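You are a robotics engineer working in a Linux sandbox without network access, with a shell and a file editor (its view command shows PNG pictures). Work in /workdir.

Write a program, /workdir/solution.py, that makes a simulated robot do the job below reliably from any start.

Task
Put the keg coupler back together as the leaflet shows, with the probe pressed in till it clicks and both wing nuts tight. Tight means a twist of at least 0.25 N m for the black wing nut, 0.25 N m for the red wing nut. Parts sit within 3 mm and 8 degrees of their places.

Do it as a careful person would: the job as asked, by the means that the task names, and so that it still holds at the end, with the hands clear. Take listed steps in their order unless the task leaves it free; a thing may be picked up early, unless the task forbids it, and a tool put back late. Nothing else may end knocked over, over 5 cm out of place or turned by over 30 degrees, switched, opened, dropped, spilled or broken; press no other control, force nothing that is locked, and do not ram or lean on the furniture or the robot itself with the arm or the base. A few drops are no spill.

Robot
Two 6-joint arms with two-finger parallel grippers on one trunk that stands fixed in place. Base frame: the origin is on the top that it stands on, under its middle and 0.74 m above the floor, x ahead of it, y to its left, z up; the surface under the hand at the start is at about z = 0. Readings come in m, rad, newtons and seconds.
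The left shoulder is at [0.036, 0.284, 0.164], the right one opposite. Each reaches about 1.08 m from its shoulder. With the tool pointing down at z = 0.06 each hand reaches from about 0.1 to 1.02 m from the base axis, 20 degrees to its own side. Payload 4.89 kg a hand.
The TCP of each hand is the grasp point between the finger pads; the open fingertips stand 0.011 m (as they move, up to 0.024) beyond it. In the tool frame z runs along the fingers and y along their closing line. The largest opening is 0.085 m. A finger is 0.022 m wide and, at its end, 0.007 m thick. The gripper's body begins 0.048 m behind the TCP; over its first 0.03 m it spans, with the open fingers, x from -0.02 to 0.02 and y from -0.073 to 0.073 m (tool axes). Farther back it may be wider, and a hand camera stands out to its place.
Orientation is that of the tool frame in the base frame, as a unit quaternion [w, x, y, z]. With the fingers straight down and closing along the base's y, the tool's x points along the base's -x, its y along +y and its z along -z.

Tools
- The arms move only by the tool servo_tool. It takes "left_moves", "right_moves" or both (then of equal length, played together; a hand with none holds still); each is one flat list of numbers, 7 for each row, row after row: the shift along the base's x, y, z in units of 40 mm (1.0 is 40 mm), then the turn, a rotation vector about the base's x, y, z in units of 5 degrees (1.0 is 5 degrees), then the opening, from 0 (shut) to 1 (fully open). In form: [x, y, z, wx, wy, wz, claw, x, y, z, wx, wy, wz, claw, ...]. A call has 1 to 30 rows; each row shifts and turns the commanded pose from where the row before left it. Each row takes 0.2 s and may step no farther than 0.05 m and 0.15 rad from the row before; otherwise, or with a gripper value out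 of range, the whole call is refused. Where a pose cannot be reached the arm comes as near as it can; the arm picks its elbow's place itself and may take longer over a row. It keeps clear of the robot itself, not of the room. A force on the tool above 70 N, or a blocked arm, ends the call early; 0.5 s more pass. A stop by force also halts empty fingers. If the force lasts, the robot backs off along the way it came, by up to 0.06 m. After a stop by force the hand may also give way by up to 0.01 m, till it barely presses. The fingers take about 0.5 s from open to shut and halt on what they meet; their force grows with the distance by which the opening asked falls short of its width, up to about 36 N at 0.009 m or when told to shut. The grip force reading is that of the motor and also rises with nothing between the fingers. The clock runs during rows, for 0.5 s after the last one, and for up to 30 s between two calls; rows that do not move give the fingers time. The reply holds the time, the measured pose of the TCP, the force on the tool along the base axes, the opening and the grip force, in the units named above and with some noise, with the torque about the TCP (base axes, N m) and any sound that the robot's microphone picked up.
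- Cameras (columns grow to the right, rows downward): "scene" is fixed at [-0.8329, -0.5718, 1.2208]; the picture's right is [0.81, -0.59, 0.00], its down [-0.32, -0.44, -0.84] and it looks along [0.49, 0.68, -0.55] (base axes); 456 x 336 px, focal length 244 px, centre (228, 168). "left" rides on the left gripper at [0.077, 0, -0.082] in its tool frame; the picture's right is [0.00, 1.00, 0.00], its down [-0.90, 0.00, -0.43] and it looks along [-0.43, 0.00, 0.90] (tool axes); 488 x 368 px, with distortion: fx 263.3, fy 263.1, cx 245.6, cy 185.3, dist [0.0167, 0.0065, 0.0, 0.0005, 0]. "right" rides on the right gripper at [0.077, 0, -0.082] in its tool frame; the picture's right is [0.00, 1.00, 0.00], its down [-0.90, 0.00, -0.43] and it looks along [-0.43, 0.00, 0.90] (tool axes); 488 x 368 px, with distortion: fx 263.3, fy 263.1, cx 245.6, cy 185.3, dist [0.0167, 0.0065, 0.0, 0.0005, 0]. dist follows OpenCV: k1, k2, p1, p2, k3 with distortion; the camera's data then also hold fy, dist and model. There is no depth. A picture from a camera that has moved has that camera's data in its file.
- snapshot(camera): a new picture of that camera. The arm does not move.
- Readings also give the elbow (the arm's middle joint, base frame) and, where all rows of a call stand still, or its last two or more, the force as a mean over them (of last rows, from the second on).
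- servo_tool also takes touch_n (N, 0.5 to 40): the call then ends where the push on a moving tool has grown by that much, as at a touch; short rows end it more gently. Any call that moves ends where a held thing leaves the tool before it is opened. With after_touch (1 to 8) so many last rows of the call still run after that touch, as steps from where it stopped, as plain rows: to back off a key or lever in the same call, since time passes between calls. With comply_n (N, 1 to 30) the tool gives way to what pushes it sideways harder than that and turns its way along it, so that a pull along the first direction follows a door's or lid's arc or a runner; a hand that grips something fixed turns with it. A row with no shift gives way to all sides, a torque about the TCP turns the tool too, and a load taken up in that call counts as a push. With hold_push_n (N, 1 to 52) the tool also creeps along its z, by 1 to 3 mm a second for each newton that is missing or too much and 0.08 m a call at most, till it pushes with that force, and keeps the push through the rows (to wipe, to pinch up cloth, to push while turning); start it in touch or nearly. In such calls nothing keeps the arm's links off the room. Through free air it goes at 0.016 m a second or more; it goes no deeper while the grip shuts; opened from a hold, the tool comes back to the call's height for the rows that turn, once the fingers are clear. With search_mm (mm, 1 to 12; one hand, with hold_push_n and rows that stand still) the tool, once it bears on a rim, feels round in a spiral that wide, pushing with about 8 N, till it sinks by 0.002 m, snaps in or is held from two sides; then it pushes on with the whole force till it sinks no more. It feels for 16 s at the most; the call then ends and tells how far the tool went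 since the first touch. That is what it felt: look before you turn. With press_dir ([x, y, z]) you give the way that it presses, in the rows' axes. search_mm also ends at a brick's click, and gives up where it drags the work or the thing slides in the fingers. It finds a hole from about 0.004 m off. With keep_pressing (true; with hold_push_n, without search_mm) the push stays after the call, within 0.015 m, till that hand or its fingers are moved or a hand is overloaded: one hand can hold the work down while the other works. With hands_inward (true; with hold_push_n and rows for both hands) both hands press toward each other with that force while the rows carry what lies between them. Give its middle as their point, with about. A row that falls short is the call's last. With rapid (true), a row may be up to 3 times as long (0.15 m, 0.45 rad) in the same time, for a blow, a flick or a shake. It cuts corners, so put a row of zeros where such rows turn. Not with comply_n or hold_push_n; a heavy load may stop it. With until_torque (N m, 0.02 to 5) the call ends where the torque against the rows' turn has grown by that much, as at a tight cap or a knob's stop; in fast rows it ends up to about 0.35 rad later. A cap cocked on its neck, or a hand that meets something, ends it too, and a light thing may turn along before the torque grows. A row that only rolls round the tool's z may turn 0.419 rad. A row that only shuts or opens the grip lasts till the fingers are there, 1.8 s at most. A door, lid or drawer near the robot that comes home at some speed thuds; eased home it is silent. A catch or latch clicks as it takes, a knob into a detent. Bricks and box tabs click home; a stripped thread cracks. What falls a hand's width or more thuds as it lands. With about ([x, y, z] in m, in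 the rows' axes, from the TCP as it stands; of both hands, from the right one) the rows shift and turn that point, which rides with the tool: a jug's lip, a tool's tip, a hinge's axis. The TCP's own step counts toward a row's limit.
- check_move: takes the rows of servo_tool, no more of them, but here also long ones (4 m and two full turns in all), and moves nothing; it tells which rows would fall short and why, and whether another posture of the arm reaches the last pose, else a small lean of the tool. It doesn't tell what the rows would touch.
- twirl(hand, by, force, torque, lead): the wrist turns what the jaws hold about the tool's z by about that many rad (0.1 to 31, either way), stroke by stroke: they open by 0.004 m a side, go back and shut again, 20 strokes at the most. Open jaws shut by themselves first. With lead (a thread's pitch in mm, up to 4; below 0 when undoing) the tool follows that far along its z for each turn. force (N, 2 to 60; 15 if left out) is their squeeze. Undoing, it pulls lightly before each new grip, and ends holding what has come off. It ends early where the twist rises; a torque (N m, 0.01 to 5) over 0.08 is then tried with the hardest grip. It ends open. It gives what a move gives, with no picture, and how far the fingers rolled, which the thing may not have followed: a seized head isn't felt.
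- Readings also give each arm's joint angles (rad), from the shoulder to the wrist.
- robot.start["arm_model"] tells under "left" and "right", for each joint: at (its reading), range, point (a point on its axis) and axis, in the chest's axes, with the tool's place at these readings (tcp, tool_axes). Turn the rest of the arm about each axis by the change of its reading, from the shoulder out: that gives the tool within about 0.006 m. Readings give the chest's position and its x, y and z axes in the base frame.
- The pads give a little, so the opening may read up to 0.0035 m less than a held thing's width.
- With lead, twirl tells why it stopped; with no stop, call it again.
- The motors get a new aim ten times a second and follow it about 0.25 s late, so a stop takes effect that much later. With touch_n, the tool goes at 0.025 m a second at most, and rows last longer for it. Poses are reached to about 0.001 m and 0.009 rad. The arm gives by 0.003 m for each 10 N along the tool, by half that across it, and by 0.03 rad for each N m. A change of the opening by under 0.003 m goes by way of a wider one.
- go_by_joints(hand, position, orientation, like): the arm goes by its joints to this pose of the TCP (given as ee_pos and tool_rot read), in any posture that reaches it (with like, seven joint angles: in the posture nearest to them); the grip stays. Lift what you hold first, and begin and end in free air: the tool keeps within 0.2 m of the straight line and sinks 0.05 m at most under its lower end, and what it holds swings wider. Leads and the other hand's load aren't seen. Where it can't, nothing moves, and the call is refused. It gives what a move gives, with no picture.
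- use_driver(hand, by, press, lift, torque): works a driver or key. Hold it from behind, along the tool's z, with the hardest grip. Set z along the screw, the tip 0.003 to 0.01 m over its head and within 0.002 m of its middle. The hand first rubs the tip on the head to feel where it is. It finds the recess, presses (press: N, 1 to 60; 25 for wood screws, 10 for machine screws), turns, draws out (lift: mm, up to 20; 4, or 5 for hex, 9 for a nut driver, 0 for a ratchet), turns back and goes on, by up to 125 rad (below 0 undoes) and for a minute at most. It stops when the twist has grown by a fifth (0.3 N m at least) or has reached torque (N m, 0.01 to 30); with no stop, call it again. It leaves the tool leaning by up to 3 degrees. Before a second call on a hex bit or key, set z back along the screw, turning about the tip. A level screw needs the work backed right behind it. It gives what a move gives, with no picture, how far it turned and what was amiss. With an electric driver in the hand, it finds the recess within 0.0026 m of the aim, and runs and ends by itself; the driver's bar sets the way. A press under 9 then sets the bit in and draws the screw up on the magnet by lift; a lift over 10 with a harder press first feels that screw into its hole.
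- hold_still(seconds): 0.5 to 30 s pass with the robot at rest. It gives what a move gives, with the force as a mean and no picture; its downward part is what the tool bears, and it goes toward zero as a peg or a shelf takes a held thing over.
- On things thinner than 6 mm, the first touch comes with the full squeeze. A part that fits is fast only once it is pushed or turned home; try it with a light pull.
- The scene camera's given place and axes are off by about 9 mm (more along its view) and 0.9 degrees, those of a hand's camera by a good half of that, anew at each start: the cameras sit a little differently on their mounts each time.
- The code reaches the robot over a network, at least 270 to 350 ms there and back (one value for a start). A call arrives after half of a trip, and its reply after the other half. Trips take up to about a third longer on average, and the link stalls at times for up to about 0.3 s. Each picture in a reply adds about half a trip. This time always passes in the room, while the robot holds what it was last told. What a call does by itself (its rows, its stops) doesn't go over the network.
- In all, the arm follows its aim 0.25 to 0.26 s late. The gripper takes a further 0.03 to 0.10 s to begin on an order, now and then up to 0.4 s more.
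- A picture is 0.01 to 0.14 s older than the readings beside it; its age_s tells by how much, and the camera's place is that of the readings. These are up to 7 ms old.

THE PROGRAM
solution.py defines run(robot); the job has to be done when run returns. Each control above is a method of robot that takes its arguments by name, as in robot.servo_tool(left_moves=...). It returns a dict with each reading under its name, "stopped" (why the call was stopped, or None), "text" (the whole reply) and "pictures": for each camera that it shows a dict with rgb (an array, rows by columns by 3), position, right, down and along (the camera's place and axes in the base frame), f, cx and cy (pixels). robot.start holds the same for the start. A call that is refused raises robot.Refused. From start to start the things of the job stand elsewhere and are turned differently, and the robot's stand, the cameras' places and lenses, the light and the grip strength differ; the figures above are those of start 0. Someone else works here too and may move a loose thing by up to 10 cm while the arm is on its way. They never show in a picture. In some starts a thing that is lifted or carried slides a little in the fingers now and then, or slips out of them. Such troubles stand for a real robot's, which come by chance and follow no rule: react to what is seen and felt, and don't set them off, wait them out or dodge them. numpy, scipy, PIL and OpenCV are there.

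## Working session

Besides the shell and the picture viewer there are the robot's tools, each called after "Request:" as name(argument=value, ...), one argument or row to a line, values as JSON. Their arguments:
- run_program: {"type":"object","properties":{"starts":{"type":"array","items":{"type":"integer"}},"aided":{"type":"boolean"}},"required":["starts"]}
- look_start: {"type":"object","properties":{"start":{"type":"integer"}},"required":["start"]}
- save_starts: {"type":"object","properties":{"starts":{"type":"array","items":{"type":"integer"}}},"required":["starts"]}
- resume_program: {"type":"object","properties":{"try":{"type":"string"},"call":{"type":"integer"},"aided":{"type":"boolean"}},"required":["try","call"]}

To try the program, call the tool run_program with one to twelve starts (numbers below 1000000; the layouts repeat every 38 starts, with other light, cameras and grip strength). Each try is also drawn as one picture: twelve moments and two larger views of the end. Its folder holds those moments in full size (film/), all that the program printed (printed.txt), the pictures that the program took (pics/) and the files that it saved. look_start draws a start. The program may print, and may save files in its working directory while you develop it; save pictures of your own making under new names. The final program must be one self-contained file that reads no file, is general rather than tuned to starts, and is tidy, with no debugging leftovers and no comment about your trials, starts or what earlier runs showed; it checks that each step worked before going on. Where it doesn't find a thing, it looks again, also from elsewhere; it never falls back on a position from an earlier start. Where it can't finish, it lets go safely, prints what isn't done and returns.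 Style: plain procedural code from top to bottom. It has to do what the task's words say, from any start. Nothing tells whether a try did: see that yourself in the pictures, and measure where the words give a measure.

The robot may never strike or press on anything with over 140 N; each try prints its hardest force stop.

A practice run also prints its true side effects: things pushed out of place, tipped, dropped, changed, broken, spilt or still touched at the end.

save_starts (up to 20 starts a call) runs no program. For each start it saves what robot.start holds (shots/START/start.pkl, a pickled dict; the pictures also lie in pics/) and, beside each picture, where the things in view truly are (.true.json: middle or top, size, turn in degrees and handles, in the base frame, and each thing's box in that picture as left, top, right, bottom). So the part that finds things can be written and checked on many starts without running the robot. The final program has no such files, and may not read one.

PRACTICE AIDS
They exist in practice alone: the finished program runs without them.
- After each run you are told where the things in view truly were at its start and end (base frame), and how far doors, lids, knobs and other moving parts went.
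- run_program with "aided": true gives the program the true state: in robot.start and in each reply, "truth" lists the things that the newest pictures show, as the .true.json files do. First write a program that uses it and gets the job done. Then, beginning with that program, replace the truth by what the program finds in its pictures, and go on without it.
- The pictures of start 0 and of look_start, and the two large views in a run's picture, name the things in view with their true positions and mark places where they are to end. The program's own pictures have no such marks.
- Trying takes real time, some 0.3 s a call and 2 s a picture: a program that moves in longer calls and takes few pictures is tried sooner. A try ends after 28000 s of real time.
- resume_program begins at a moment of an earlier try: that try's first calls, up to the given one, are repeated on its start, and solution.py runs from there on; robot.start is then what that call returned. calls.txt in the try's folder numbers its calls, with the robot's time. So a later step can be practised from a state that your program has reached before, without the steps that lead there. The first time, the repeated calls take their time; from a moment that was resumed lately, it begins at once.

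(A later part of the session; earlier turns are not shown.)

```bash
cd /workdir && sed -n 1,330p src/d_assembly.py
```

```text
# ---------------------------------------------------------------- the leaflet's steps

# For each part in turn: its seat, the height of its foot where it first meets the work, and where it is safely in.
LEAFLET = [('probe', (0, 0, 45.8), BODY_TOP, 85),
           ('ball', (0, 0, 100), PROBE_TOP, 128),
           ('retainer', (0, 0, 115), PROBE_TOP, 123),
           ('tailpiece', (0, 0, 126.5), 130, 128.3),
           ('black nut', (0, 0, 117), 163.5, 124.5),
           ('valve', (0, GAS_PORT, 65.5), GAS_TOP, 77),
           ('tailpiece', (0, GAS_PORT, 83), 86.5, 84.8),
           ('red nut', (0, GAS_PORT, 73), 120, 80.3)]
STEPS = [dict(kind=kind, seat=np.array(seat, float), entry=entry, inside=inside, part=None, done=False)
         for kind, seat, entry, inside in LEAFLET]


def missing_kinds():
    kinds = [step['kind'] for step in STEPS]
    for part in parts:
        kinds.remove(part['kind'])
    return kinds


# ---------------------------------------------------------------- finding a part from close by

def hands_for(place):
    """The hands that can work at a place, the better one first: the nearer, unless the place is close to its foot."""
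    spans = {hand: norm((apply(coupler, place) - arms[hand]['foot'])[:2]) for hand in HANDS}
    return sorted((hand for hand in HANDS if spans[hand] < 720), key=lambda hand: (spans[hand] < ELBOW_ROOM, spans[hand]))


def look_round(robot, place, distance, yaw=0, but=None):
    """A picture of a place from above and one at a slant."""
    for hand in hands_for(place):
        call_on(robot, hand)
        with suppress(NoWay):
            first = look_at(robot, hand, place, yaw, STRAIGHT_DOWN, distance, but=but)
            return [first, look_at(robot, hand, place, yaw, -15, distance - 20, [first], but)]
    raise NoWay('no hand has a view of the place')


def review(shots, middle, reach, dismissed):
    """Bring what is known of the loose parts in an area up to date."""
    for part in loose():
        kind = part['kind']
        if norm((middle_of(kind, part['pose']) - middle)[:2]) < reach:
            others = screens() + [body_of(other) for other in loose() if other is not part]
            if sum(len(edge_points(PARTS[kind], part['pose'], shot, others)[0]) for shot in shots) > 60:
                part['pose'], score = settle(kind, part['pose'], shots, others, leeway(kind, part['pose']))
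                if score < 0.7 * SEEN:
                    forget(part)
    find_parts(shots, missing_kinds(), middle[:2], (reach, reach), dismissed)


def survey(shots, dismissed):
    """Add the loose parts that these pictures show anywhere on the table."""
    find_parts(shots, missing_kinds(), apply(inv(coupler), (260, 0, 0))[:2], (290, 520), dismissed)


def search_spots(last):
    """Places to look at, each with a yaw to look from: over the whole table twice, the nearest to the last one first."""
    spots = apply(inv(coupler), [(x, y, 0) for x in (90, 240, 390) for y in range(-400, 401, 200) if x > 90 or abs(y) < 400])
    spots = sorted(spots, key=lambda spot: norm((spot - last)[:2]))
    return [(spot, 0) for spot in spots] + [(spot, -80 * np.sign(apply(coupler, spot)[1])) for spot in spots]


def locate(robot, kind, last):
    """A loose part of this kind as it lies now, and the close pictures that show it."""
    searches = [(last, 0), FIRST_VIEWS + OTHER_VIEWS, *search_spots(last)]
    dismissed = []
    while searches and len(dismissed) < 12:
        if loose(kind):
            part = min(loose(kind), key=lambda part: tilt_of(part['pose']))
            place = middle_of(kind, part['pose'])
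            shots = look_round(robot, place, 220, but=part)
            if part['pose'][2, 3] < 40:
                forget(part)
            review(shots, place, 120, dismissed)
            for part in loose(kind):
                if norm(middle_of(kind, part['pose']) - place) < 35:
                    return part, shots
            dismissed.append((kind, place))
            searches.insert(0, (place * (1, 1, 0), 0))
        elif isinstance(searches[0], list):
            survey(overview(robot, searches.pop(0)), dismissed)
        else:
            spot, yaw = searches.pop(0)
            with suppress(NoWay):
                review(look_round(robot, spot, 320, yaw), spot, 160, dismissed)
    raise Lost(f'the {kind} is nowhere to be seen')


# ---------------------------------------------------------------- picking up

# For each part: the height at which it is held, its width there, how far the fingertips reach past that point,
# and, where it matters, the turns of the hand against the part that suit this grip.
NUT_GRIPS = [(11, 34, 6, (0, -15, 15, -30, 30)), (18, 58, 6, (90,))]
GRIPS = {'probe': [(68, 24.4, 10, None)], 'ball': [(6, 12, 4, None)], 'retainer': [(13, 21, 4.5, None)],
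         'tailpiece': [(22, 10.4, 7, None)], 'valve': [(18.5, 21, 4.5, None)],
         'black nut': NUT_GRIPS, 'red nut': NUT_GRIPS}
PITCHES = (-25, -15, 0, 15, 25, 35, 45, 52)
HOVER = frame((0, 0, -40))
SQUEEZE = 9


def wrapped(angle):
    return (angle + 180) % 360 - 180


def awkwardness(yaw, pitch):
    return (yaw / 110) ** 2 + abs(pitch) / 20


def upright_pitch(load):
    """The hand's pitch at which what it holds stands upright."""
    return np.degrees(np.arctan2(load['pose'][0, 2], -load['pose'][2, 2]))


def upward(pose):
    return [raised(pose, height) for height in range(0, 130, 16)]


def room_cost(poses, bodies, load):
    """What a tight spot costs the hand, or None where it has no room. The first pose may come close to the floor."""
    widths = load['width'], load['opening']
    if clearance(poses[:1], bodies, 0.7, widths) < 0.7:
        return None
    room = clearance([raised(pose, 6) for pose in poses], bodies, 6, widths)
    if room < 1.2 or clearance([raised(poses[-1], 250)], bodies, HEADROOM + 2, widths) < HEADROOM + 2:
        return None
    return (6 - room) ** 2 / 5


def seatings(step, load, bodies):
    """(cost, tool pose) pairs that stand the load on its seat and leave the hand room, the best first."""
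    upright, pitch = inv(load['pose']), upright_pitch(load)
    if abs(pitch) > 66:
        return iter(())
    yaw = numbers_of(upright)[5]
    headings = (90, -90) if step['kind'] == 'probe' else np.arange(-150, 151, 30) - yaw
    lift = max(0, step['inside'] - step['seat'][2] - 2)
    options = [(awkwardness(wrapped(yaw + heading), pitch), placed(spin(heading), step['seat']) @ upright)
               for heading in headings]
    return best_first(options, lambda tool: room_cost(upward(raised(tool, lift)), bodies, load))


def grasps(step, part):
    """Ways to take a part, the best first. Each has the tool's pose and the load that the hand then holds."""
    kind, pose = part['kind'], part['pose']
    bodies = obstacles(part)
    options = []
    for height, width, reach, turns in GRIPS[kind]:
        if 8 < tilt_of(pose) < 172:
            base, turns = np.degrees(np.arctan2(pose[1, 2], pose[0, 2])), (0,)
        else:
            base = heading_of(pose) if turns else 0
        for turn, half, pitch in itertools.product(turns or range(0, 180, 15), (0, 180), PITCHES):
            yaw = wrapped(base + turn + half)
            tool = placed(pointing(yaw, pitch), apply(pose, (0, 0, height)))
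            held = inv(tool) @ (centred(kind, tool @ DOWN, tool[:3, 3]) if kind == 'ball' else pose)
            lean = upright_pitch(dict(pose=held))
            regrasp = 5 + abs(lean - np.clip(lean, PITCHES[0], PITCHES[-1])) / 12
            least = min(regrasp, abs(lean) / 20 if abs(lean) <= 66 else np.inf)
            for side, depth, margin in itertools.product((0, -3.5, 3.5, -7, 7), {reach, 2.5, 8}, (6, 3.5)):
                shift = np.array((side, 0, depth - fingertip(width)))
                cost = (awkwardness(yaw, pitch) + least + abs(side) / 5 + abs(depth - reach) / 2 + (6 - margin) / 3
                        + (abs(turn) / 30 if turns else 0))
                load = dict(kind=kind, pose=placed(held, held[:3, 3] - shift), height=height, width=width,
                            opening=width + 2 * margin)
                options.append((cost, dict(tool=placed(tool, apply(tool, shift)), load=load, turn=(yaw, pitch),
                                           least=least, regrasp=regrasp)))

    def extra_cost(grasp):
        tool, load = grasp['tool'], grasp['load']
        astray = [tool @ frame((x, 0, 1.2)) for x in (-1.2, 1.2)]
        if clearance(astray, [body_of(part)], 0.2, (load['width'] + 1.5, load['opening'])) < 0.2:
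            return None
        back = [tool, *between(tool, tool @ HOVER, [0.5]), *upward(tool @ HOVER)]
        here = room_cost(back, bodies, load)
        if here is None or any(gap(PARTS[kind]['pieces'], pose @ load['pose'], bodies, 0) < -1.5 for pose in back[1:]):
            return None
        there, _ = next(seatings(step, load, bodies), (np.inf, None))
        return here + min(there, grasp['regrasp']) - grasp['least']

    return (grasp for _, grasp in best_first(options, extra_cost))


def reach_for(robot, step, part):
    """Bring a hand over a part, set to grasp it; gives the hand and the grasp."""
    for hand in hands_for(part['pose'][:3, 3]):
        call_on(robot, hand)
        refused = set()
        for grasp in grasps(step, part):
            if grasp['turn'] not in refused:
                if try_travel(robot, hand, grasp['tool'] @ HOVER, grasp['load']['opening'], then=[grasp['tool']]):
                    return hand, grasp
                refused.add(grasp['turn'])
                if len(refused) > 25:
                    break
    raise NoWay(f'no hand can get at the {part["kind"]}')


def holds(hand):
    load = arms[hand]['load']
    return bool(load) and abs(arms[hand]['width'] + 0.5 - load['width']) < 3.5


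def shut_on(robot, hand, width):
    for opening in (width + 2, width - 2, width - SQUEEZE):
        set_opening(robot, hand, opening)


def squared(pose, height):
    """A part's pose in the hand once the pads have centred and squared it at this height."""
    point, axis = apply(pose, (0, 0, height)), pose[:3, 2]
    turn = np.degrees(np.cross(axis, axis * (1, 0, 1) / norm(axis[::2])))
    return frame(point * (1, 0, 1), turn) @ frame(-point) @ pose


def pick_up(robot, step, part, shots):
    """Take a loose part; gives the hand that then holds it."""
    kind = part['kind']
    hand, grasp = reach_for(robot, step, part)
    shot = take_picture(robot, hand)
    pose, _ = settle(kind, part['pose'], shots + [shot], screens(part), leeway(kind, part['pose']))
    if proof(kind, pose, [shot], screens(part)) < 0.6 * SEEN:
        raise Mishap(f'the {kind} is no longer where it was')
    tool = frame(middle_of(kind, pose) - middle_of(kind, part['pose'])) @ grasp['tool']
    if feel(robot, hand, tool, 6, step=4)['stopped']:
        if norm((tool_pose(hand) - tool)[:3, 3]) > 3:
            raise Mishap(f'the fingers met something on their way to the {kind}')
        glide(robot, hand, tool_pose(hand) @ frame((0, 0, -0.7)))
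    load = grasp['load']
    held = inv(tool_pose(hand)) @ tool @ load['pose'] if kind == 'ball' else inv(tool_pose(hand)) @ pose
    shut_on(robot, hand, load['width'])
    arms[hand]['load'] = dict(load, pose=squared(held, load['height']))
    if not holds(hand):
        raise Mishap(f'the fingers missed the {kind}')
    forget(part)
    glide(robot, hand, raised(aim_of(hand), 2), aim_of(hand) @ HOVER, pace=15)
    return hand


# ---------------------------------------------------------------- putting down and putting in

FREE_SPOT = [lathe([(40, 1), (40, 30)], spacing=10)]


def regard_load(robot, hand):
    """Look how the part now sits in the hand, in which it may have slid."""
    shot = take_picture(robot, hand)
    load, tool = arms[hand]['load'], tool_of(shot)
    kind = load['kind']
    if not holds(hand):
        raise Mishap(f'the {kind} has slipped out')
    spreads = 0.8, 0.3, 2, 0.3, 0.01 if kind == 'ball' else 2, 0.01 if kind in ROUND else 5
    fits = []
    for slide in (0, -2.5, -5, -7.5, -10, -12.5, 2.5, 5):
        fits.append(settle(kind, raised(tool @ load['pose'], slide), [shot], screens(), spreads, (4, 3, 2, 1.5),
                           spin(numbers_of(tool)[5])))
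        if fits[-1][1] > SURE:
            break
    pose, score = max(fits, key=lambda fit: fit[1])
    if score < 0.6 * SEEN:
        raise Mishap(f'the {kind} sits askew in the hand')
    load['pose'] = inv(tool) @ pose


def release(robot, hand):
    """Let go of the load and draw back."""
    set_opening(robot, hand, arms[hand]['load']['opening'])
    arms[hand]['load'] = None
    glide(robot, hand, raised(aim_of(hand), 40), pace=20)


def load_pose(hand):
    return tool_pose(hand) @ arms[hand]['load']['pose']


def set_down(robot, hand):
    """Put the load on a free spot of the table, as nearly upright as the hand can."""
    load = arms[hand]['load']
    kind, bodies = load['kind'], obstacles()
    options = []
    for spot in apply(inv(coupler), [(x, y, 0) for x in range(140, 400, 40) for y in range(-360, 361, 60)]):
        room = gap(FREE_SPOT, frame(spot), bodies, 25)
        if room > 0 and hands_for(spot)[:1] == [hand]:
            for yaw, pitch in itertools.product((0, -60, 60, -120, 120), (*PITCHES, upright_pitch(load))):
                pose = dropped(kind, centred(kind, pointing(yaw, pitch) @ load['pose'], spot))
                cost = (tilt_of(pose) / 8 + awkwardness(yaw, pitch) / 2 + norm((spot - aim_of(hand)[:3, 3])[:2]) / 150
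                        - room / 10)
                options.append((cost, pose @ inv(load['pose'])))
    for _, tool in itertools.islice(best_first(options, lambda tool: room_cost(upward(tool), bodies, load)), 60):
        if try_travel(robot, hand, raised(tool, 20), then=[tool]):
            feel(robot, hand, raised(tool, -8), 3)
            parts.append(dict(kind=kind, pose=load_pose(hand), fitted=False))
            release(robot, hand)
            return
    raise NoWay(f'there is no free spot for the {kind}')


def over_seat(hand, step, height):
    """The tool's pose that holds the load upright over its seat with its foot at this height."""
    held = arms[hand]['load']['pose']
    heading = heading_of(aim_of(hand) @ held)
    if step['kind'] == 'probe':
        heading = 90 * np.sign(heading)
    return placed(spin(heading), (*step['seat'][:2], height)) @ inv(held)


def count_as_in(step, pose):
    step['part'] = dict(kind=step['kind'], pose=placed(pose, step['seat']), fitted=True)
    parts.append(step['part'])


def put_in(robot, hand, step):
    """Carry the load to its seat, lower it till it is in and let go."""
    load = arms[hand]['load']
    kind, high = step['kind'], step['entry'] + 22
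    for _, tool in seatings(step, load, obstacles()):
        if try_travel(robot, hand, raised(tool, high - step['seat'][2]), then=[tool]):
            break
    else:
        raise NoWay(f'the {kind} has to be taken in another grip')
    for _ in range(3):
        regard_load(robot, hand)
        glide(robot, hand, over_seat(hand, step, step['entry'] + 6), pace=10)
        feel(robot, hand, over_seat(hand, step, step['seat'][2] - 3), 3, step=1.5)
        if holds(hand) and load_pose(hand)[2, 3] > step['inside']:
```

```bash
cd /workdir && sed -n 331,610p src/d_assembly.py; cat dev/hook.py dev/lib.py dev/show.py dev/mkresume.py dev/ed.py
```

```text
            servo(robot, hand, [aim_of(hand)], hold_push_n=6, search_mm=4, press_dir=[0, 0, -1])
        if not holds(hand):
            raise Mishap(f'the {kind} has slipped out')
        if load_pose(hand)[2, 3] <= step['inside']:
            count_as_in(step, load_pose(hand))
            release(robot, hand)
            return
        glide(robot, hand, raised(aim_of(hand), high - load_pose(hand)[2, 3]), pace=10)
    raise Mishap(f'the {kind} does not go in')


# ---------------------------------------------------------------- checking a seat

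def seen_on_seat(step, shots, above):
    """Whether the pictures show the part upright on its seat, or at most so far above it; its pose is fitted to them."""
    kind, part = step['kind'], step['part']
    bodies = screens(part)
    poses = [placed(spin(heading), step['seat'] + (0, 0, height)) for height in np.arange(-2, above + 3, 2)
             for heading in ([0] if kind in ROUND else range(0, 180, 5))]
    poses.sort(key=lambda pose: -agreement(PARTS[kind], pose, shots, bodies)[0, 0])
    spreads = 0.3, 0.3, 3, 3, 3, 0.01 if kind in ROUND else 10
    pose, score = max((settle(kind, pose, shots, bodies, spreads, (4, 3, 2, 1.5)) for pose in poses[:3]), key=lambda fit: fit[1])
    offset = pose[:3, 3] - step['seat']
    part['pose'] = placed(spin(heading_of(pose)), step['seat'] + (0, 0, np.clip(offset[2], 0, above)))
    return score > SEEN and norm(offset[:2]) < 2.5 and -3 < offset[2] < above and tilt_of(pose) < 7


def take_back(step):
    forget(step['part'])
    step.update(part=None, done=False)


def check_seat(robot, step, shots=(), above=2.5):
    """Make sure that a part is on its seat, or at most so far above it; if not, it counts as loose again."""
    kind = step['kind']
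    if shots and seen_on_seat(step, shots, above):
        return
    shots = look_round(robot, middle_of(kind, frame(step['seat'])), 160, but=step['part'])
    if seen_on_seat(step, shots, above):
        return
    take_back(step)
    perches = [placed(spin(heading) @ frame(turn=(0, tilt, 0)), step['seat'] + (0, 0, height))
               for height in np.arange(0, step['entry'] - step['seat'][2] + 4, 4)
               for tilt in (0, 12, 25) for heading in range(0, 360, 15)]
    perches.sort(key=lambda pose: -proof(kind, pose, shots, screens()))
    pose, score = max((settle(kind, pose, shots, screens(), (4, 4, 4, 10, 10, 10), (6, 4, 3, 2, 1.5)) for pose in perches[:10]),
                      key=lambda fit: fit[1])
    if score > SEEN:
        parts.append(dict(kind=kind, pose=pose, fitted=False))
    raise Mishap(f'the {kind} is not on its seat')


def look_into_probe(robot):
    """The brightness across the probe's bore where the ball comes to lie, as logarithms."""
    hand = hands_for((0, 0, 0))[0]
    call_on(robot, hand)
    shot = look_at(robot, hand, (0, 0, PROBE_TOP), 0, STRAIGHT_DOWN, 130, but=STEPS[0]['part'])
    points = floor_grid((0, 0), (3.5, 3.5), 0.5).reshape(-1, 3) + (0, 0, 108)
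    return np.log(sample(shot['rgb'].mean(2), project(shot, points)[None]) + 10)


def check_ball(robot, step):
    """Make sure that the probe's bore no longer looks as it did when empty."""
    if abs(look_into_probe(robot) - step['empty']).mean() < 0.4:
        take_back(step)
        raise Mishap('the ball is not in the probe')


# ---------------------------------------------------------------- pressing the probe home

PROBE_WIDTH = 24.4
COLLAR_TOP = 52.5


def press_probe(robot, hand, step):
    """Grip the probe with the fingertips on its collar, square the flats to the rails and press till it clicks."""
    def grip(yaw, foot):
        return placed(pointing(yaw), (0, 0, foot + COLLAR_TOP + fingertip(PROBE_WIDTH)))

    pose, home = step['part']['pose'], step['seat'][2]
    askew = wrapped(2 * (heading_of(pose) - 90)) / 2
    travel(robot, hand, grip(askew, pose[2, 3] + 45), PROBE_WIDTH + 8)
    feel(robot, hand, grip(askew, pose[2, 3] + 2), 5, step=4)
    if tool_pose(hand)[2, 3] > grip(0, pose[2, 3] + 8)[2, 3]:
        raise Mishap('the fingers met the probe')
    shut_on(robot, hand, PROBE_WIDTH)
    if abs(askew) > 1:
        roll(robot, hand, -askew, 4)
    clicked = 'snap' in feel(robot, hand, grip(0, home - 15), 34)['text']
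    proud = tool_pose(hand)[2, 3] - grip(0, home)[2, 3]
    set_opening(robot, hand, PROBE_WIDTH + 6)
    glide(robot, hand, grip(0, home + 50), pace=20)
    if abs(proud) > (4 if clicked else 1):
        raise Mishap('the probe does not go home')
    step['part']['pose'] = placed(spin(90), step['seat'])


# ---------------------------------------------------------------- screwing a nut down

NUT_WIDTH = 34
NUT_OPENING = 41
# The twist in N m at which a nut is snug, and the push in N, at least 20 mm from its axis, that makes it tight.
SNUG, TIGHT = 0.18, 23


def nut_grip(step, yaw):
    return placed(pointing(yaw), (*step['seat'][:2], step['part']['pose'][2, 3] + 7 + fingertip(NUT_WIDTH)))


def plan_stroke(hand, step):
    """The yaws at which the longest free clockwise stroke begins and ends, with the fingers between the wings."""
    bodies = obstacles(step['part'])
    yaws = np.arange(105, -166, -3) if hand == 'left' else np.arange(165, -106, -3)
    turns = [clearance([nut_grip(step, yaw)], bodies, 2, (NUT_WIDTH,)) >= 2 for yaw in yaws] + [False]
    opens = [clearance(upward(nut_grip(step, yaw))[:3], bodies, 1.5, (NUT_WIDTH, NUT_OPENING)) >= 1.5 for yaw in yaws]
    strokes = []
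    for first, start in enumerate(yaws):
        askew = abs(wrapped(2 * (start - heading_of(step['part']['pose'])))) / 2
        if askew <= 41 and opens[first]:
            strokes += [((start - yaws[last]) * (1 - (askew / 70) ** 2), start, yaws[last])
                        for last in range(first + 1, turns.index(False, first)) if opens[last]]
    if not strokes:
        raise NoWay(f'there is no room to turn the {step["kind"]}')
    return max(strokes)[1:]


def stroke(robot, hand, step):
    """Grip the nut, turn it as far as the hand can or till it is snug, and let go; gives whether it is snug."""
    start, end = plan_stroke(hand, step)
    if norm((aim_of(hand)[:3, 3] - step['seat'])[:2]) > 5 or arms[hand]['opening'] != NUT_OPENING:
        travel(robot, hand, raised(nut_grip(step, start), 45), NUT_OPENING)
    elif abs(turn := start - numbers_of(aim_of(hand))[5]) > 10:
        roll(robot, hand, turn, 20)
    glide(robot, hand, raised(nut_grip(step, start), 22), pace=20)
    if feel(robot, hand, nut_grip(step, start), 8, step=5)['stopped']:
        raise Mishap(f'the fingers met the {step["kind"]}')
    set_opening(robot, hand, NUT_WIDTH - SQUEEZE)
    snug = bool(roll(robot, hand, end - start, 15, hold_push_n=5, until_torque=SNUG)['stopped'])
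    set_opening(robot, hand, NUT_OPENING)
    glide(robot, hand, raised(nut_grip(step, numbers_of(aim_of(hand))[5]), 26), pace=20)
    return snug


def wing_pushes(step):
    """Straight ways, as (start, end), along which the shut fingertips push a wing clockwise, the best first."""
    nut = step['part']['pose']
    bodies = obstacles(step['part'])
    options = []
    for wing, turn in itertools.product((0, 180), (0, 90, 180, 270)):
        along, across = (13, 11) if turn % 180 else (11, 13)
        start, end = (nut @ spin(wing) @ placed(pointing(turn), (20.5 + along, y, 8 + fingertip(0)))
                      for y in (across + 7, across - 12))
        options.append((awkwardness(numbers_of(start)[5], 0) + (0 if turn % 180 else 0.5), (start, end)))

    def extra_cost(push):
        room = clearance([*upward(push[0]), *evenly(*push, 5, 5), *upward(push[1])], bodies, 8, (0,))
        return (8 - room) ** 2 / 8 if room > 2 else None

    return (push for _, push in best_first(options, extra_cost))


def tighten(robot, hand, step):
    """Push a wing with the shut fingertips; gives whether the nut withstands the whole push."""
    for start, end in wing_pushes(step):
        if try_travel(robot, hand, raised(start, 45), 0, then=[start, end]):
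            if feel(robot, hand, start, 6, step=5)['stopped']:
                raise Mishap(f'the fingers met the {step["kind"]}')
            tight = 'as much as was asked' in str(feel(robot, hand, end, TIGHT, step=0.8)['stopped'])
            back = between(aim_of(hand), start, [0.6])[0]
            glide(robot, hand, back, raised(back, 45), pace=15)
            return tight
    raise NoWay(f'there is no room to push a wing of the {step["kind"]}')


def screw_down(robot, hand, step):
    """Turn the nut stroke by stroke till it is snug, then push it tight."""
    snug = False
    for _ in range(30):
        check_seat(robot, step, [take_picture(robot, hand)], 10)
        call_on(robot, hand)
        if snug and tighten(robot, hand, step):
            return
        snug = False if snug else stroke(robot, hand, step)
    raise Mishap(f'the {step["kind"]} does not get tight')


# ---------------------------------------------------------------- the job

def do_step(robot, step):
    """Do one step of the leaflet, or what is left of it, and check it."""
    kind = step['kind']
    if kind == 'ball' and 'empty' not in step:
        step['empty'] = look_into_probe(robot)
    if step['part']:
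        hand = hands_for(step['seat'])[0]
        call_on(robot, hand)
        look_at(robot, hand, middle_of(kind, step['part']['pose']), 0, 0, 150, but=step['part'])
    else:
        part, shots = locate(robot, kind, step.get('last', step['seat']) * (1, 1, 0))
        step['last'] = part['pose'][:3, 3]
        hand = pick_up(robot, step, part, shots)
        put_in(robot, hand, step)
    if kind == 'probe':
        check_seat(robot, step, [take_picture(robot, hand)], 34)
        call_on(robot, hand)
        press_probe(robot, hand, step)
    elif kind == 'ball':
        check_ball(robot, step)
    elif kind.endswith('nut'):
        screw_down(robot, hand, step)
        check_seat(robot, step)
    else:
        check_seat(robot, step, [take_picture(robot, hand)])
    step['done'] = True


def free_hand(robot, hand, step):
    """After a mishap: put down whatever is still held, or else open the fingers and draw back."""
    if holds(hand):
        set_down(robot, hand)
        return
    if arms[hand]['load']:
        step['last'] = load_pose(hand)[:3, 3]
        if not step['part'] and norm((step['last'] - step['seat'])[:2]) < 15 and step['last'][2] > step['seat'][2] - 9:
            count_as_in(step, load_pose(hand))
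        arms[hand]['load'] = None
    widths = (round(arms[hand]['width']),)
    if clearance([tool_pose(hand)], obstacles(), HEADROOM, widths) < HEADROOM:
        set_opening(robot, hand, max(arms[hand]['width'] + 7, arms[hand]['opening']))
        glide(robot, hand, aim_of(hand) @ HOVER, pace=20)


def let_go(robot, hand):
    """Lower the load where it is till it bears on something, and let go."""
    feel(robot, hand, raised(aim_of(hand), -load_pose(hand)[2, 3] - 20), 3, step=4)
    release(robot, hand)


def assemble(robot):
    """Work through the leaflet; a step that goes wrong is tried again from how things then are."""
    for _ in range(16):
        try:
            while left := [step for step in STEPS if not step['done']]:
                do_step(robot, left[0])
            return
        except Lost as mishap:
            print(mishap)
            return
        except Mishap as mishap:
            print(mishap)
        for hand in HANDS:
            with suppress(Mishap):
                free_hand(robot, hand, left[0])
            with suppress(Mishap):
                if arms[hand]['load']:
                    let_go(robot, hand)


def run(robot):
    note(robot.start)
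    for hand in HANDS:
        arms[hand].update(aim=arms[hand]['reading'], opening=OPEN, load=None,
                          foot=1000 * np.array(robot.start['arm_model'][hand]['point'][0]))
    for views in (FIRST_VIEWS, OTHER_VIEWS + FIRST_VIEWS):
        try:
            survey(get_bearings(robot, views), [])
        except Mishap as mishap:
            print(mishap)
        else:
            assemble(robot)
            break
    for hand in HANDS:
        with suppress(Mishap):
            travel(robot, hand, rest_pose(hand))
    left = [step['kind'] for step in STEPS if not step['done']]
    print('Not done: ' + ', '.join(left) if left else 'The coupler is back together.')


# ---- development hook
import pickle as _pk, time as _tm, inspect as _in, re as _re
np.set_printoptions(suppress=True, linewidth=200)
_NAMES = {'check ball': 'ball', 'ball retainer': 'retainer', 'brass tailpiece': 'tailpiece', 'gas check valve': 'valve', 'black wing nut': 'black nut', 'red wing nut': 'red nut', 'coupler probe': 'probe'}
_state = dict(n=0, t0=_tm.time(), clock=0, truth=None)
def _log(*a):
    with open('log.txt', 'a') as f: print('%4.0f' % _state['clock'], *a, file=f)
def _vs(kind, pose):
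    m = middle_of(kind, pose); c = [(apply(inv(coupler), np.array(t['centre']) * 1000), t) for t in _state['truth'] or [] if _NAMES.get(t['name']) == kind]
    o = 'mid %s T%.0f Y%.0f' % (m.round(1), tilt_of(pose), heading_of(pose))
    if c:
        p, t = min(c, key=lambda r: norm(r[0] - m)); o += ' err %s true T%d Y%d' % ((m - p).round(1), t['tilt'], t['yaw'])
    return o
_take = take_picture
def take_picture(robot, hand):
    class R:
        hold_still = staticmethod(robot.hold_still)
        def snapshot(self, camera):
            r = robot.snapshot(camera=camera); _state['truth'] = r.get('truth'); return r
    shot = _take(R(), hand)
    shot['n'] = _state['n']; shot['truth'] = _state.get('truth'); _state['n'] += 1
    shot['by'] = [f.function for f in _in.stack(0)[1:7]]
    _pk.dump(dict(shot, rgb=shot['rgb'].astype('u1'), vivid=None, arms=arms, coupler=coupler, parts=parts, leaflet=fixtures.get('leaflet')), open('s%03d.pkl' % shot['n'], 'wb'))
    return shot
_note = note
def note(reply):
    _note(reply)
    _state['clock'] = reply['clock']; _state['reply'] = reply
    if reply['clock'] > _CAP: raise _Cap()
class _Cap(Exception): pass
_CAP = 1700
def _wrap(name, after):
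    f = globals()[name]
    def g(*a, **k):
        try: r = f(*a, **k)
        except Mishap as e:
            if not getattr(e, 'seen', 0): e.seen = 1; _log('MISHAP in', name, ':', e, 's%d' % (_state['n'] - 1))
            raise
        m = after(r, *a, **k)
        if m: _log(name, m)
        return r
    globals()[name] = g
def _foot(hand):
    return ' foot %s' % (tool_pose(hand) @ arms[hand]['load']['pose'])[:3, 3].round(1) if arms[hand]['load'] else ' tcp %s' % tool_pose(hand)[:3, 3].round(1)
def _servo(r, robot, hand, poses, **o):
    heard = _re.findall(r'heard: [^\n]*', r['text'])
    if heard or 'search_mm' in o or ('touch_n' in o and (r['stopped'] or arms[hand]['load'])) or r['stopped']:
        return '%s %s%s F%s T%.2f w%.1f %s' % (list(o.values()), _re.sub(r'stopped in row \d+ \(\w+ hand\): |; the commanded pose.*|the force on the tool changed by as much as was', '', str(r['stopped']))[:150], _foot(hand), arms[hand]['force'].round(0), _state['reply'][hand + '_ft_torque'][2], arms[hand]['width'], heard)
_wrap('servo', _servo)
_wrap('get_bearings', lambda r, *a: '%s real %d' % (coupler[:2, 3].round(2), _tm.time() - _state['t0']))
_wrap('locate', lambda r, robot, kind, *a: '%s s%d %.2f %s known %d real %d' % (kind, _state['n'] - 1, _state['score'], _vs(kind, r[0]['pose']), len(parts), _tm.time() - _state['t0']))
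_wrap('reach_for', lambda r, robot, step, part: '%s yaw %.0f pitch %d open %d held %s' % (r[0], *r[1]['turn'], r[1]['load']['opening'], apply(r[1]['load']['pose'], (0, 0, r[1]['load']['height'])).round(1)))
_wrap('pick_up', lambda r, *a: 'w%.1f g%.0f held %s' % (arms[r]['width'], _state['reply'][r + '_grip_force'], arms[r]['load']['pose'][:3, 3].round(1)))
_settle = settle
def settle(*a, **k):
    r = _settle(*a, **k); _state['score'] = max(r[1], _state.get('score', 0) if _state.get('sn') == _state['n'] else 0); _state['sn'] = _state['n']; return r
_wrap('regard_load', lambda r, robot, hand: 's%d %.2f held %s yaw %.0f %s' % (_state['n'] - 1, _state['score'], arms[hand]['load']['pose'][:3, 3].round(1), numbers_of(tool_pose(hand))[5], _vs(arms[hand]['load']['kind'], tool_pose(hand) @ arms[hand]['load']['pose'])))
_wrap('seen_on_seat', lambda r, step, *a: 's%d %s %.2f foot %.1f %s' % (_state['n'] - 1, 'ok' if r else 'NOT', _state['score'], step['part']['pose'][2, 3], _vs(step['kind'], step['part']['pose'])))
_wrap('plan_stroke', lambda r, *a: _state.update(stroke=r))
_wrap('stroke', lambda r, robot, hand, nut: '%d..%d ended %.0f snug %d' % (*_state['stroke'], numbers_of(aim_of(hand))[5], r))
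_wrap('tighten', lambda r, robot, hand, nut: 'yaw %.0f tight %d' % (numbers_of(aim_of(hand))[5], r))
_wrap('set_down', lambda r, *a: _vs(parts[-1]['kind'], parts[-1]['pose']))
for _n in ('put_in', 'press_probe', 'screw_down', 'do_step', 'check_seat', 'check_ball', 'free_hand', 'travel'): _wrap(_n, lambda *a, **k: None)
_run = run
def run(robot):
    try: _run(robot)
    except _Cap: print('CAP')
    except Exception:
        import traceback; _log(traceback.format_exc()); print('CRASH', traceback.format_exc()[-150:])
    _log('END real %d' % (_tm.time() - _state['t0']), [s['done'] for s in STEPS].count(True))
import pickle, glob, time, sys, json
import numpy as np
np.set_printoptions(suppress=True, linewidth=200)
for _f in sorted(glob.glob('src/[a-z]_*.py')): exec(open(_f).read())
NAMES = {'check ball': 'ball', 'ball retainer': 'retainer', 'brass tailpiece': 'tailpiece', 'gas check valve': 'valve', 'black wing nut': 'black nut', 'red wing nut': 'red nut', 'coupler probe': 'probe'}
def shots_of(d):
    S=[pickle.load(open(f,'rb')) for f in sorted(glob.glob(d+'/s???.pkl'))]
    for s in S: s['rgb']=s['rgb'].astype('f'); s['vivid']=vivid(s['rgb'])
    restore(S[-1]); return S
def restore(s):
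    arms.update(s['arms']); coupler[:]=s['coupler']; parts[:]=s['parts']
    fixtures.update(table=(TABLE,HERE),station=(STANDS+BODY,HERE),leaflet=s['leaflet'],mast=(MAST, inv(coupler)))
def overlay(shot,items,centre=None,half=50,sc=3,text=''):
    im=cv2.resize(shot['rgb'][:,:,::-1],None,fx=sc,fy=sc,interpolation=cv2.INTER_CUBIC).clip(0,255); im=(255*(im/255.)**.75).astype('u1')
    for model,pose in items:
        for u,v in (edge_points(model,pose,shot,[(STANDS+BODY,HERE)])[1]+.5)*sc-.5:
            if 0<=v<im.shape[0]-1 and 0<=u<im.shape[1]-1: im[int(round(v)),int(round(u))]=(0,255,255) if model is not PARTS['tailpiece'] and model is not PARTS['valve'] else (255,255,0)
    if centre is not None:
        u,v=np.clip(project(shot,centre)[0].round().astype(int),0,(487,367)); im=cv2.copyMakeBorder(im,*[half*sc]*4,0)[v*sc:(v+2*half)*sc,u*sc:(u+2*half)*sc]
    im=im[::-1,::-1].copy(); cv2.putText(im,text,(2,10),0,.35,(255,255,255)); return im
def sheet(ims,cols,out='v/a.png'):
    ims=list(ims)
    while len(ims)%cols: ims.append(0*ims[0])
    cv2.imwrite(out,np.vstack([np.hstack(ims[i:i+cols]) for i in range(0,len(ims),cols)]))

def truth_of(shots):
    T={}
    for s in shots:
        for t in s['truth'] or []:
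            if t['name'] in NAMES:
                c=apply(inv(coupler),np.array(t['centre'])*1000); k=NAMES[t['name']]
                T[k,int(t['centre'][0]*1000)//9,int(t['centre'][1]*1000)//9]=(k,c,t['yaw'],t['tilt'])
    return list(T.values())
def versus(kind,pose,T):
    m=middle_of(kind,pose); c=[t for t in T if t[0]==kind]
    if not c: return m*np.nan,0,0
    t=min(c,key=lambda t:norm(t[1]-m))
    return m-t[1],tilt_of(pose)-t[3],0 if kind in ROUND else (heading_of(pose)-t[2]+90)%180-90
ALL=['probe','ball','retainer','tailpiece','black nut','valve','tailpiece','red nut']
# usage: show.py cols half sc run:n[:what] ...   what: load | kind name | none
exec(open('dev/lib.py').read())
cols,half,sc=map(int,sys.argv[1:4]); ims=[]
for a in sys.argv[4:]:
    d,n,*w=a.split(':'); w=w[0] if w else 'load'
    s=pickle.load(open('runs/%s/s%03d.pkl'%(d,int(n)),'rb')); s['rgb']=s['rgb'].astype('f'); s['vivid']=vivid(s['rgb']); restore(s)
    L=arms[s['hand']]['load']
    if w=='load' and L:
        pose=tool_of(s)@L['pose']; items=[(PARTS[L['kind']],pose)]; c=middle_of(L['kind'],pose); txt=str(agreement(PARTS[L['kind']],pose,[s],screens(),L['kind'])[:,0].round(2))
    elif w.isdigit():
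        st=STEPS[int(w)]; pose=frame(st['seat']); items=[(PARTS[st['kind']],pose)]; c=middle_of(st['kind'],pose); txt=str(agreement(PARTS[st['kind']],pose,[s],screens(),st['kind'])[:,0].round(2))
    else:
        items=[(PARTS[p['kind']],p['pose']) for p in parts] if w=='parts' else []; C=camera_of(s); c=apply(C,(0,0,100)) if w!='tip' else apply(tool_of(s),(0,0,30)); txt=''
    ims.append(overlay(s,items,c if half else None,half=half,sc=sc,text=a[-14:]+' '+txt))
sheet(ims,cols)
# usage: mkresume.py run shotnumber body.py : solution.py = src + hook + saved state + body (defines go(robot))
import sys,pickle,base64,glob,zlib
s=pickle.load(open('runs/%s/s%03d.pkl'%(sys.argv[1],int(sys.argv[2])),'rb'))
st={k:s[k] for k in ('arms','coupler','parts','leaflet')}
out=''.join(open(f).read() for f in sorted(glob.glob('src/[a-z]_*.py')))+open('dev/hook.py').read()
out+='''
import base64 as _b, zlib as _z
def _restore(robot):
    s = _pk.loads(_z.decompress(_b.b64decode(%r)))
    arms.update(s['arms']); coupler[:] = s['coupler']; parts[:] = s['parts']
    fixtures.update(table=(TABLE, HERE), station=(STANDS + BODY, HERE), leaflet=s['leaflet'], mast=(MAST, inv(coupler)))
    for step, part in zip(STEPS, [p for p in parts if p['fitted']]): step.update(part=part, done=True)
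    global _CAP
    _CAP += robot.start['clock']
    note(robot.start)
    for hand in HANDS: arms[hand].update(aim=arms[hand]['reading'], foot=np.array((60, 420 if hand == 'left' else -420, 0.)))
'''%base64.b64encode(zlib.compress(pickle.dumps(st)))
out+=open(sys.argv[3]).read()+'''
def _run(robot):
    _restore(robot); go(robot)
'''
open('solution.py','w').write(out)
def edit(p,*pairs):
    s=open(p).read()
    for a,b in pairs:
        assert s.count(a)==1,(p,s.count(a),a)
        s=s.replace(a,b)
    open(p,'w').write(s)
def between(p,a,b,new):
    s=open(p).read(); i=s.index(a); j=s.index(b,i) if b else len(s)
    open(p,'w').write(s[:i]+new+s[j:])
A,B,C,D,H='src/a_geometry.py','src/b_vision.py','src/c_motion.py','src/d_assembly.py','dev/hook.py'
```

```bash
cd /workdir && sed -n 130,182p src/b_vision.py; cat runs/028_start6/log.txt | cut -c1-170 | head -50; echo; cat runs/028_start8/log.txt | cut -c1-170 | sed -n 14,45p; cat runs/028_start9/log.txt | cut -c1-170
```

```text
    """The image's values at a grid of pixels; zero beyond its border."""
    return cv2.remap(image, pixels.astype(np.float32), None, way)


def cover(shot, bodies):
    """The pixels that these bodies cover."""
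    mask = np.zeros(shot['rgb'].shape[:2], np.uint8)
    for pieces, pose in bodies:
        for shape in pieces:
            corners = np.clip(project(shot, apply(pose, shape['corners'])), -4000, 4000)
            cv2.fillConvexPoly(mask, cv2.convexHull(np.round(corners * 8).astype(np.int32)), 1, shift=3)
    return mask


def likeness(shot, colour):
    """How well each pixel has this colour, from 0 to 1."""
    if colour not in shot:
        ratio = np.log((cv2.GaussianBlur(shot['rgb'], (0, 0), 0.6) + 8) / (arms[shot['hand']]['table'] + 8))
        light = ratio[..., 1]
        warmth, blueness = ratio[..., 0] - light - 0.18, ratio[..., 2] - light - 0.22
        traits = dict(light=light, warmth=warmth, blueness=blueness, chroma=np.hypot(warmth, blueness),
                      hue=np.degrees(np.arctan2(blueness, warmth)))
        shares = [np.minimum(traits[name] - low, high - traits[name]) / SOFTNESS[name] + 0.5
                  for name, (low, high) in COLOURS[colour].items()]
        shot[colour] = np.clip(np.min(shares, axis=0), 0, 1).astype(np.float32)
    return shot[colour]


def lines_of(shot):
    """For each pixel the way across an edge there, as a vector at twice its angle, of length up to 1."""
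    if 'lines' not in shot:
        image = cv2.GaussianBlur(shot['vivid'], (0, 0), 0.7)
        across, down = (cv2.Sobel(image, cv2.CV_32F, *order, scale=1 / 8) for order in ((1, 0), (0, 1)))
        doubled = np.dstack([(across ** 2 - down ** 2).sum(2), 2 * (across * down).sum(2)])
        power = norm(doubled, axis=2) + 1e-6
        ridge = np.maximum(np.sqrt(power) - cv2.GaussianBlur(np.sqrt(power), (0, 0), 1.5), 0)
        shot['lines'] = doubled * (ridge / (ridge + 1.5) / power)[..., None]
    return shot['lines']


def floor_grid(middle, reach, step):
    xs, ys = (np.arange(-r, r + step / 2, step) + m for m, r in zip(middle, reach))
    return np.dstack([*np.meshgrid(xs, ys, indexing='ij'), np.zeros((len(xs), len(ys)))])


def mosaic(shots, colour, grid, bodies=()):
    """How well the points of a grid show a colour, over the pictures in which fingers and bodies don't cover them."""
    total, weight = 0, 0.3
    for shot in shots:
        pixels = project(shot, grid.reshape(-1, 3)).reshape(*grid.shape[:2], 2)
        mask = cover(shot, [(fingers(shot['width']), tool_of(shot)), *bodies])
        seen = sample(1 - cv2.dilate(mask, np.ones((3, 3))).astype(np.float32), pixels)
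        total, weight = total + seen * sample(likeness(shot, colour), pixels), weight + seen
  86 get_bearings [265.16  40.21] real 85
 127 locate probe s15 0.71 mid [  50.5 -192.8   40. ] T0 Y43 err [ 0.7  0.4 -0. ] true T0 Y45 known 8 real 193
 141 reach_for right yaw -30 pitch 0 open 36 held [ 0.   0.  14.1]
 154 pick_up w23.2 g38 held [ 0.   0.  81.2]
 161 regard_load s17 0.58 held [-0.3 -0.  82. ] yaw 17 mid [  0.1   0.2 151.7] T0 Y89 err [ 1.3  0.4 -1.3] true T0 Y89
 168 servo [3]  asked foot [ 0.7  0.1 72.9] F[-0. -0. -2.] T-0.01 w23.2 []
 173 seen_on_seat s18 ok 0.65 foot 72.4 mid [  0.    0.  112.4] T0 Y90 err [ 0.2  0.2 -1.6] true T1 Y90
 192 servo [34]  asked tcp [  0.   -0.1 124.2] F[-0. -1.  1.] T-0.02 w24.5 ['heard: snap']
 222 locate ball s21 0.74 mid [ -17.7 -181.1   25.9] T0 Y0 err [ 0.5  0.1 -0.1] true T0 Y-144 known 8 real 289
 230 reach_for right yaw 0 pitch 0 open 24 held [ 0.   0.  20.5]
 243 pick_up w11.9 g39 held [ 0.3 -0.  26.7]
 248 regard_load s23 0.46 held [ 0.   0.2 27.3] yaw -0 mid [  0.4   0.4 153.3] T0 Y0 err [ 0.5  0.7 -0.7] true T0 Y-144
 253 servo [3]  asked foot [  0.3   0.2 123.2] F[0. 0. 1.] T-0.02 w11.9 []
 283 locate retainer s26 0.53 mid [ 77.1 -51.6   7.6] T72 Y31 err [ 0.2  0.6 -0.4] true T73 Y-93 known 8 real 347
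 293 reach_for right yaw 31 pitch 15 open 33 held [-0.   0.  19.8]
 306 pick_up w19.6 g38 held [10.8 -0.  27.1]
 306 MISHAP in put_in : the retainer has to be taken in another grip s27
 315 servo [3]  asked foot [  71.5 -160.3    2.8] F[ 0.  0. -1.] T-0.01 w19.6 []
 319 set_down mid [  75.5 -160.3    9.2] T32 Y1 err [  -1.4 -108.1    1.2] true T73 Y-93
 333 locate retainer s29 0.54 mid [  84.5 -159.6    8.8] T71 Y4 err [-0.4  0.6  0.8] true T73 Y-121 known 8 real 398
 341 reach_for right yaw 4 pitch 0 open 33 held [-0.   0.  19.8]
 354 pick_up w19.1 g33 held [12.7 -0.  24.2]
 354 MISHAP in put_in : the retainer has to be taken in another grip s30
 362 servo [3]  asked foot [  70.2 -160.     4.5] F[0. 0. 1.] T-0.04 w19.1 []
 366 set_down mid [  75.6 -160.     9.6] T46 Y1 err [-9.2  0.2  1.6] true T73 Y-121
 380 locate retainer s32 0.53 mid [  82.4 -158.6    8.4] T71 Y3 err [ 0.6 -0.4  0.4] true T73 Y-122 known 8 real 445
 389 reach_for right yaw 3 pitch 0 open 33 held [-0.   0.  19.8]
 402 pick_up w19.1 g31 held [12.1 -0.  24.3]
 402 MISHAP in put_in : the retainer has to be taken in another grip s33
 410 servo [3]  asked foot [  70.3 -160.2    4.9] F[-0. -0. -1.] T0.01 w19.1 []
 414 set_down mid [  75.7 -160.2   10.1] T46 Y-1 err [-6.1 -1.9  2.1] true T73 Y-122
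 428 locate retainer s35 0.52 mid [  79.9 -159.7    8.3] T71 Y3 err [0.  0.5 0.3] true T73 Y-122 known 8 real 490
 437 reach_for right yaw 3 pitch 0 open 33 held [-0.   0.  19.8]
 450 pick_up w18.9 g33 held [12.   0.  24.6]
 450 MISHAP in put_in : the retainer has to be taken in another grip s36
 458 servo [3]  asked foot [  69.3 -160.     4.4] F[-0. -1. -0.] T-0.01 w18.9 []
 462 set_down mid [  74.7 -160.     9.6] T46 Y0 err [-5.1  0.2  1.6] true T73 Y-122
 476 locate retainer s38 0.53 mid [  79.2 -159.1    8.4] T71 Y1 err [0.4 0.1 0.4] true T73 Y-124 known 8 real 535
 484 reach_for right yaw 1 pitch 0 open 33 held [ 0.   0.  19.8]
 497 pick_up w19.1 g30 held [12.3  0.  24.2]
 497 MISHAP in put_in : the retainer has to be taken in another grip s39
 506 servo [3]  asked foot [  70.  -160.7    4.4] F[-0.  0.  0.] T0.00 w19.1 []
 509 set_down mid [  75.4 -160.7    9.6] T46 Y-0 err [-3.4 -1.4  1.6] true T73 Y-124
 523 locate retainer s41 0.53 mid [  82.2 -159.     8. ] T71 Y2 err [0.4 0.2 0. ] true T73 Y-123 known 8 real 575
 532 reach_for right yaw 2 pitch 0 open 33 held [ 0.  -0.  19.8]
 544 pick_up w19.8 g39 held [11.6  0.  24.5]
 544 MISHAP in put_in : the retainer has to be taken in another grip s42
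 553 servo [3]  asked foot [  69.5 -160.3    4.2] F[ 1.  0. -0.] T0.02 w19.8 []
 557 set_down mid [  74.9 -160.3    9.4] T46 Y-1 err [-6.9 -1.1  1.4] true T73 Y-123
 570 locate retainer s44 0.54 mid [  81.6 -159.7    8.5] T70 Y1 err [0.8 0.6 0.5] true T73 Y-124 known 8 real 611

 280 servo [3]  asked foot [ -0.4  -0.2 123.5] F[-0. -0.  0.] T-0.03 w11.9 []
 302 locate retainer s28 0.75 mid [-146.1 -106.7    7.5] T0 Y0 err [ 0.2  0.7 -0.5] true T0 Y-95 known 7 real 369
 311 reach_for right yaw 0 pitch 0 open 33 held [-0.   0.  19.8]
 324 pick_up w20.7 g39 held [-0.4 -0.  33.5]
 330 regard_load s30 0.62 held [-0.7  0.2 33. ] yaw -0 mid [  2.1   0.5 155.5] T1 Y-2 err [ 0.3 -0.2 -0.5] true T0 Y-95
 336 servo [3]  asked foot [  0.5   0.5 117.1] F[-0.  1.  0.] T0.00 w20.7 []
 341 seen_on_seat s31 ok 0.71 foot 115.1 mid [  0.    0.  122.6] T0 Y0 err [ 0.2  0.3 -0.4] true T0 Y-95
 353 locate tailpiece s33 0.70 mid [  78.5 -203.1   18.5] T0 Y0 err [-0.3  0.2  0.5] true T0 Y-8 known 7 real 423
 359 reach_for right yaw 0 pitch 0 open 22 held [ 0.   0.  17.5]
 372 pick_up w10.7 g38 held [ 1.2  0.  39.3]
 378 regard_load s35 0.59 held [ 0.9  0.3 39.1] yaw -0 mid [ -0.2  -0.9 169.3] T1 Y-1 err [-0.9  0.5  0.3] true T1 Y-9
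 384 servo [3]  asked foot [ -0.    0.6 127. ] F[-1.  1.  0.] T0.00 w10.7 []
 389 seen_on_seat s36 ok 0.65 foot 126.5 mid [  0.   0. 145.] T0 Y0 err [ 0.2  0.3 -0. ] true T0 Y-9
 402 locate black nut s38 0.65 mid [  83.2 -120.9   12. ] T0 Y120 err [-0.6  0.4  0. ] true T0 Y120 known 7 real 472
 412 reach_for right yaw -60 pitch 0 open 46 held [-0.   0.  17.4]
 425 pick_up w34.0 g40 held [-0.2 -0.  27.9]
 431 regard_load s40 0.55 held [-0.6  0.3 29. ] yaw -0 mid [  2.9   0.9 194.4] T2 Y179 err [ 1.1  0.2 -0.6] true T0 Y179
 443 servo [3]  asked foot [ -0.5   0.1 121.6] F[-2. -1. -1.] T-0.01 w34.0 []
 448 seen_on_seat s41 ok 0.56 foot 120.7 mid [  0.    0.  132.7] T0 Y-1 err [ 1.2  0.3 -2.3] true T1 Y179
 473 stroke 165..-105 ended -105 snug 0
 474 seen_on_seat s42 ok 0.52 foot 121.2 mid [  0.    0.  133.2] T0 Y89 err [0.2 0.3 0.2] true T0 Y-91
 494 stroke 102..-105 ended -105 snug 0
 495 seen_on_seat s43 ok 0.53 foot 119.0 mid [  0.   0. 131.] T0 Y62 err [ 0.2  0.3 -1. ] true T0 Y62
 514 stroke 75..-105 ended -105 snug 0
 515 seen_on_seat s44 ok 0.51 foot 119.6 mid [  0.    0.  131.6] T0 Y62 err [0.2 1.3 0.6] true T0 Y-118
 534 stroke 75..-105 ended -105 snug 0
 535 seen_on_seat s45 ok 0.54 foot 117.0 mid [  0.   0. 129.] T0 Y62 err [ 0.2  0.3 -1. ] true T0 Y62
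 554 stroke 75..-105 ended -105 snug 0
 556 seen_on_seat s46 ok 0.53 foot 117.6 mid [  0.    0.  129.6] T0 Y61 err [0.2 0.3 0.6] true T0 Y-119
 569 servo [5, 0.18] the torque grew by the amount asked tcp [  0.2  -0.2 145.9] F[-0.  0.  0.] T-0.21 w32.8 []
 572 stroke 75..-105 ended -3 snug 1
 574 seen_on_seat s47 ok 0.54 foot 117.0 mid [  0.   0. 129.] T0 Y163 err [ 0.2  0.3 -0. ] true T0 Y163
  89 get_bearings [215.03  40.06] real 85
 130 locate probe s15 0.72 mid [ 188.7 -350.2   40. ] T0 Y141 err [ 0.2  0.1 -0. ] true T0 Y140 known 8 real 188
 140 reach_for right yaw 30 pitch 0 open 36 held [-0.   0.  14.1]
 153 pick_up w23.7 g32 held [-0.1 -0.  81.6]
 161 regard_load s17 0.54 held [-0.8  0.1 83. ] yaw -22 mid [  0.    0.8 151.3] T0 Y88 err [ 1.  -0.2 -1.7] true T0 Y87
 167 servo [3]  asked foot [ 0.1  0.1 78.3] F[ 0. -1. -2.] T0.01 w23.7 []
 172 seen_on_seat s18 ok 0.61 foot 73.3 mid [  0.    0.  113.3] T0 Y88 err [ 1.   0.1 -0.7] true T1 Y88
 194 servo [34]  asked tcp [  1.5  -0.1 124.3] F[1. 2. 2.] T-0.01 w24.3 ['heard: snap']
 903 MISHAP in locate : the ball is nowhere to be seen s91
 910 END real 968 1
```

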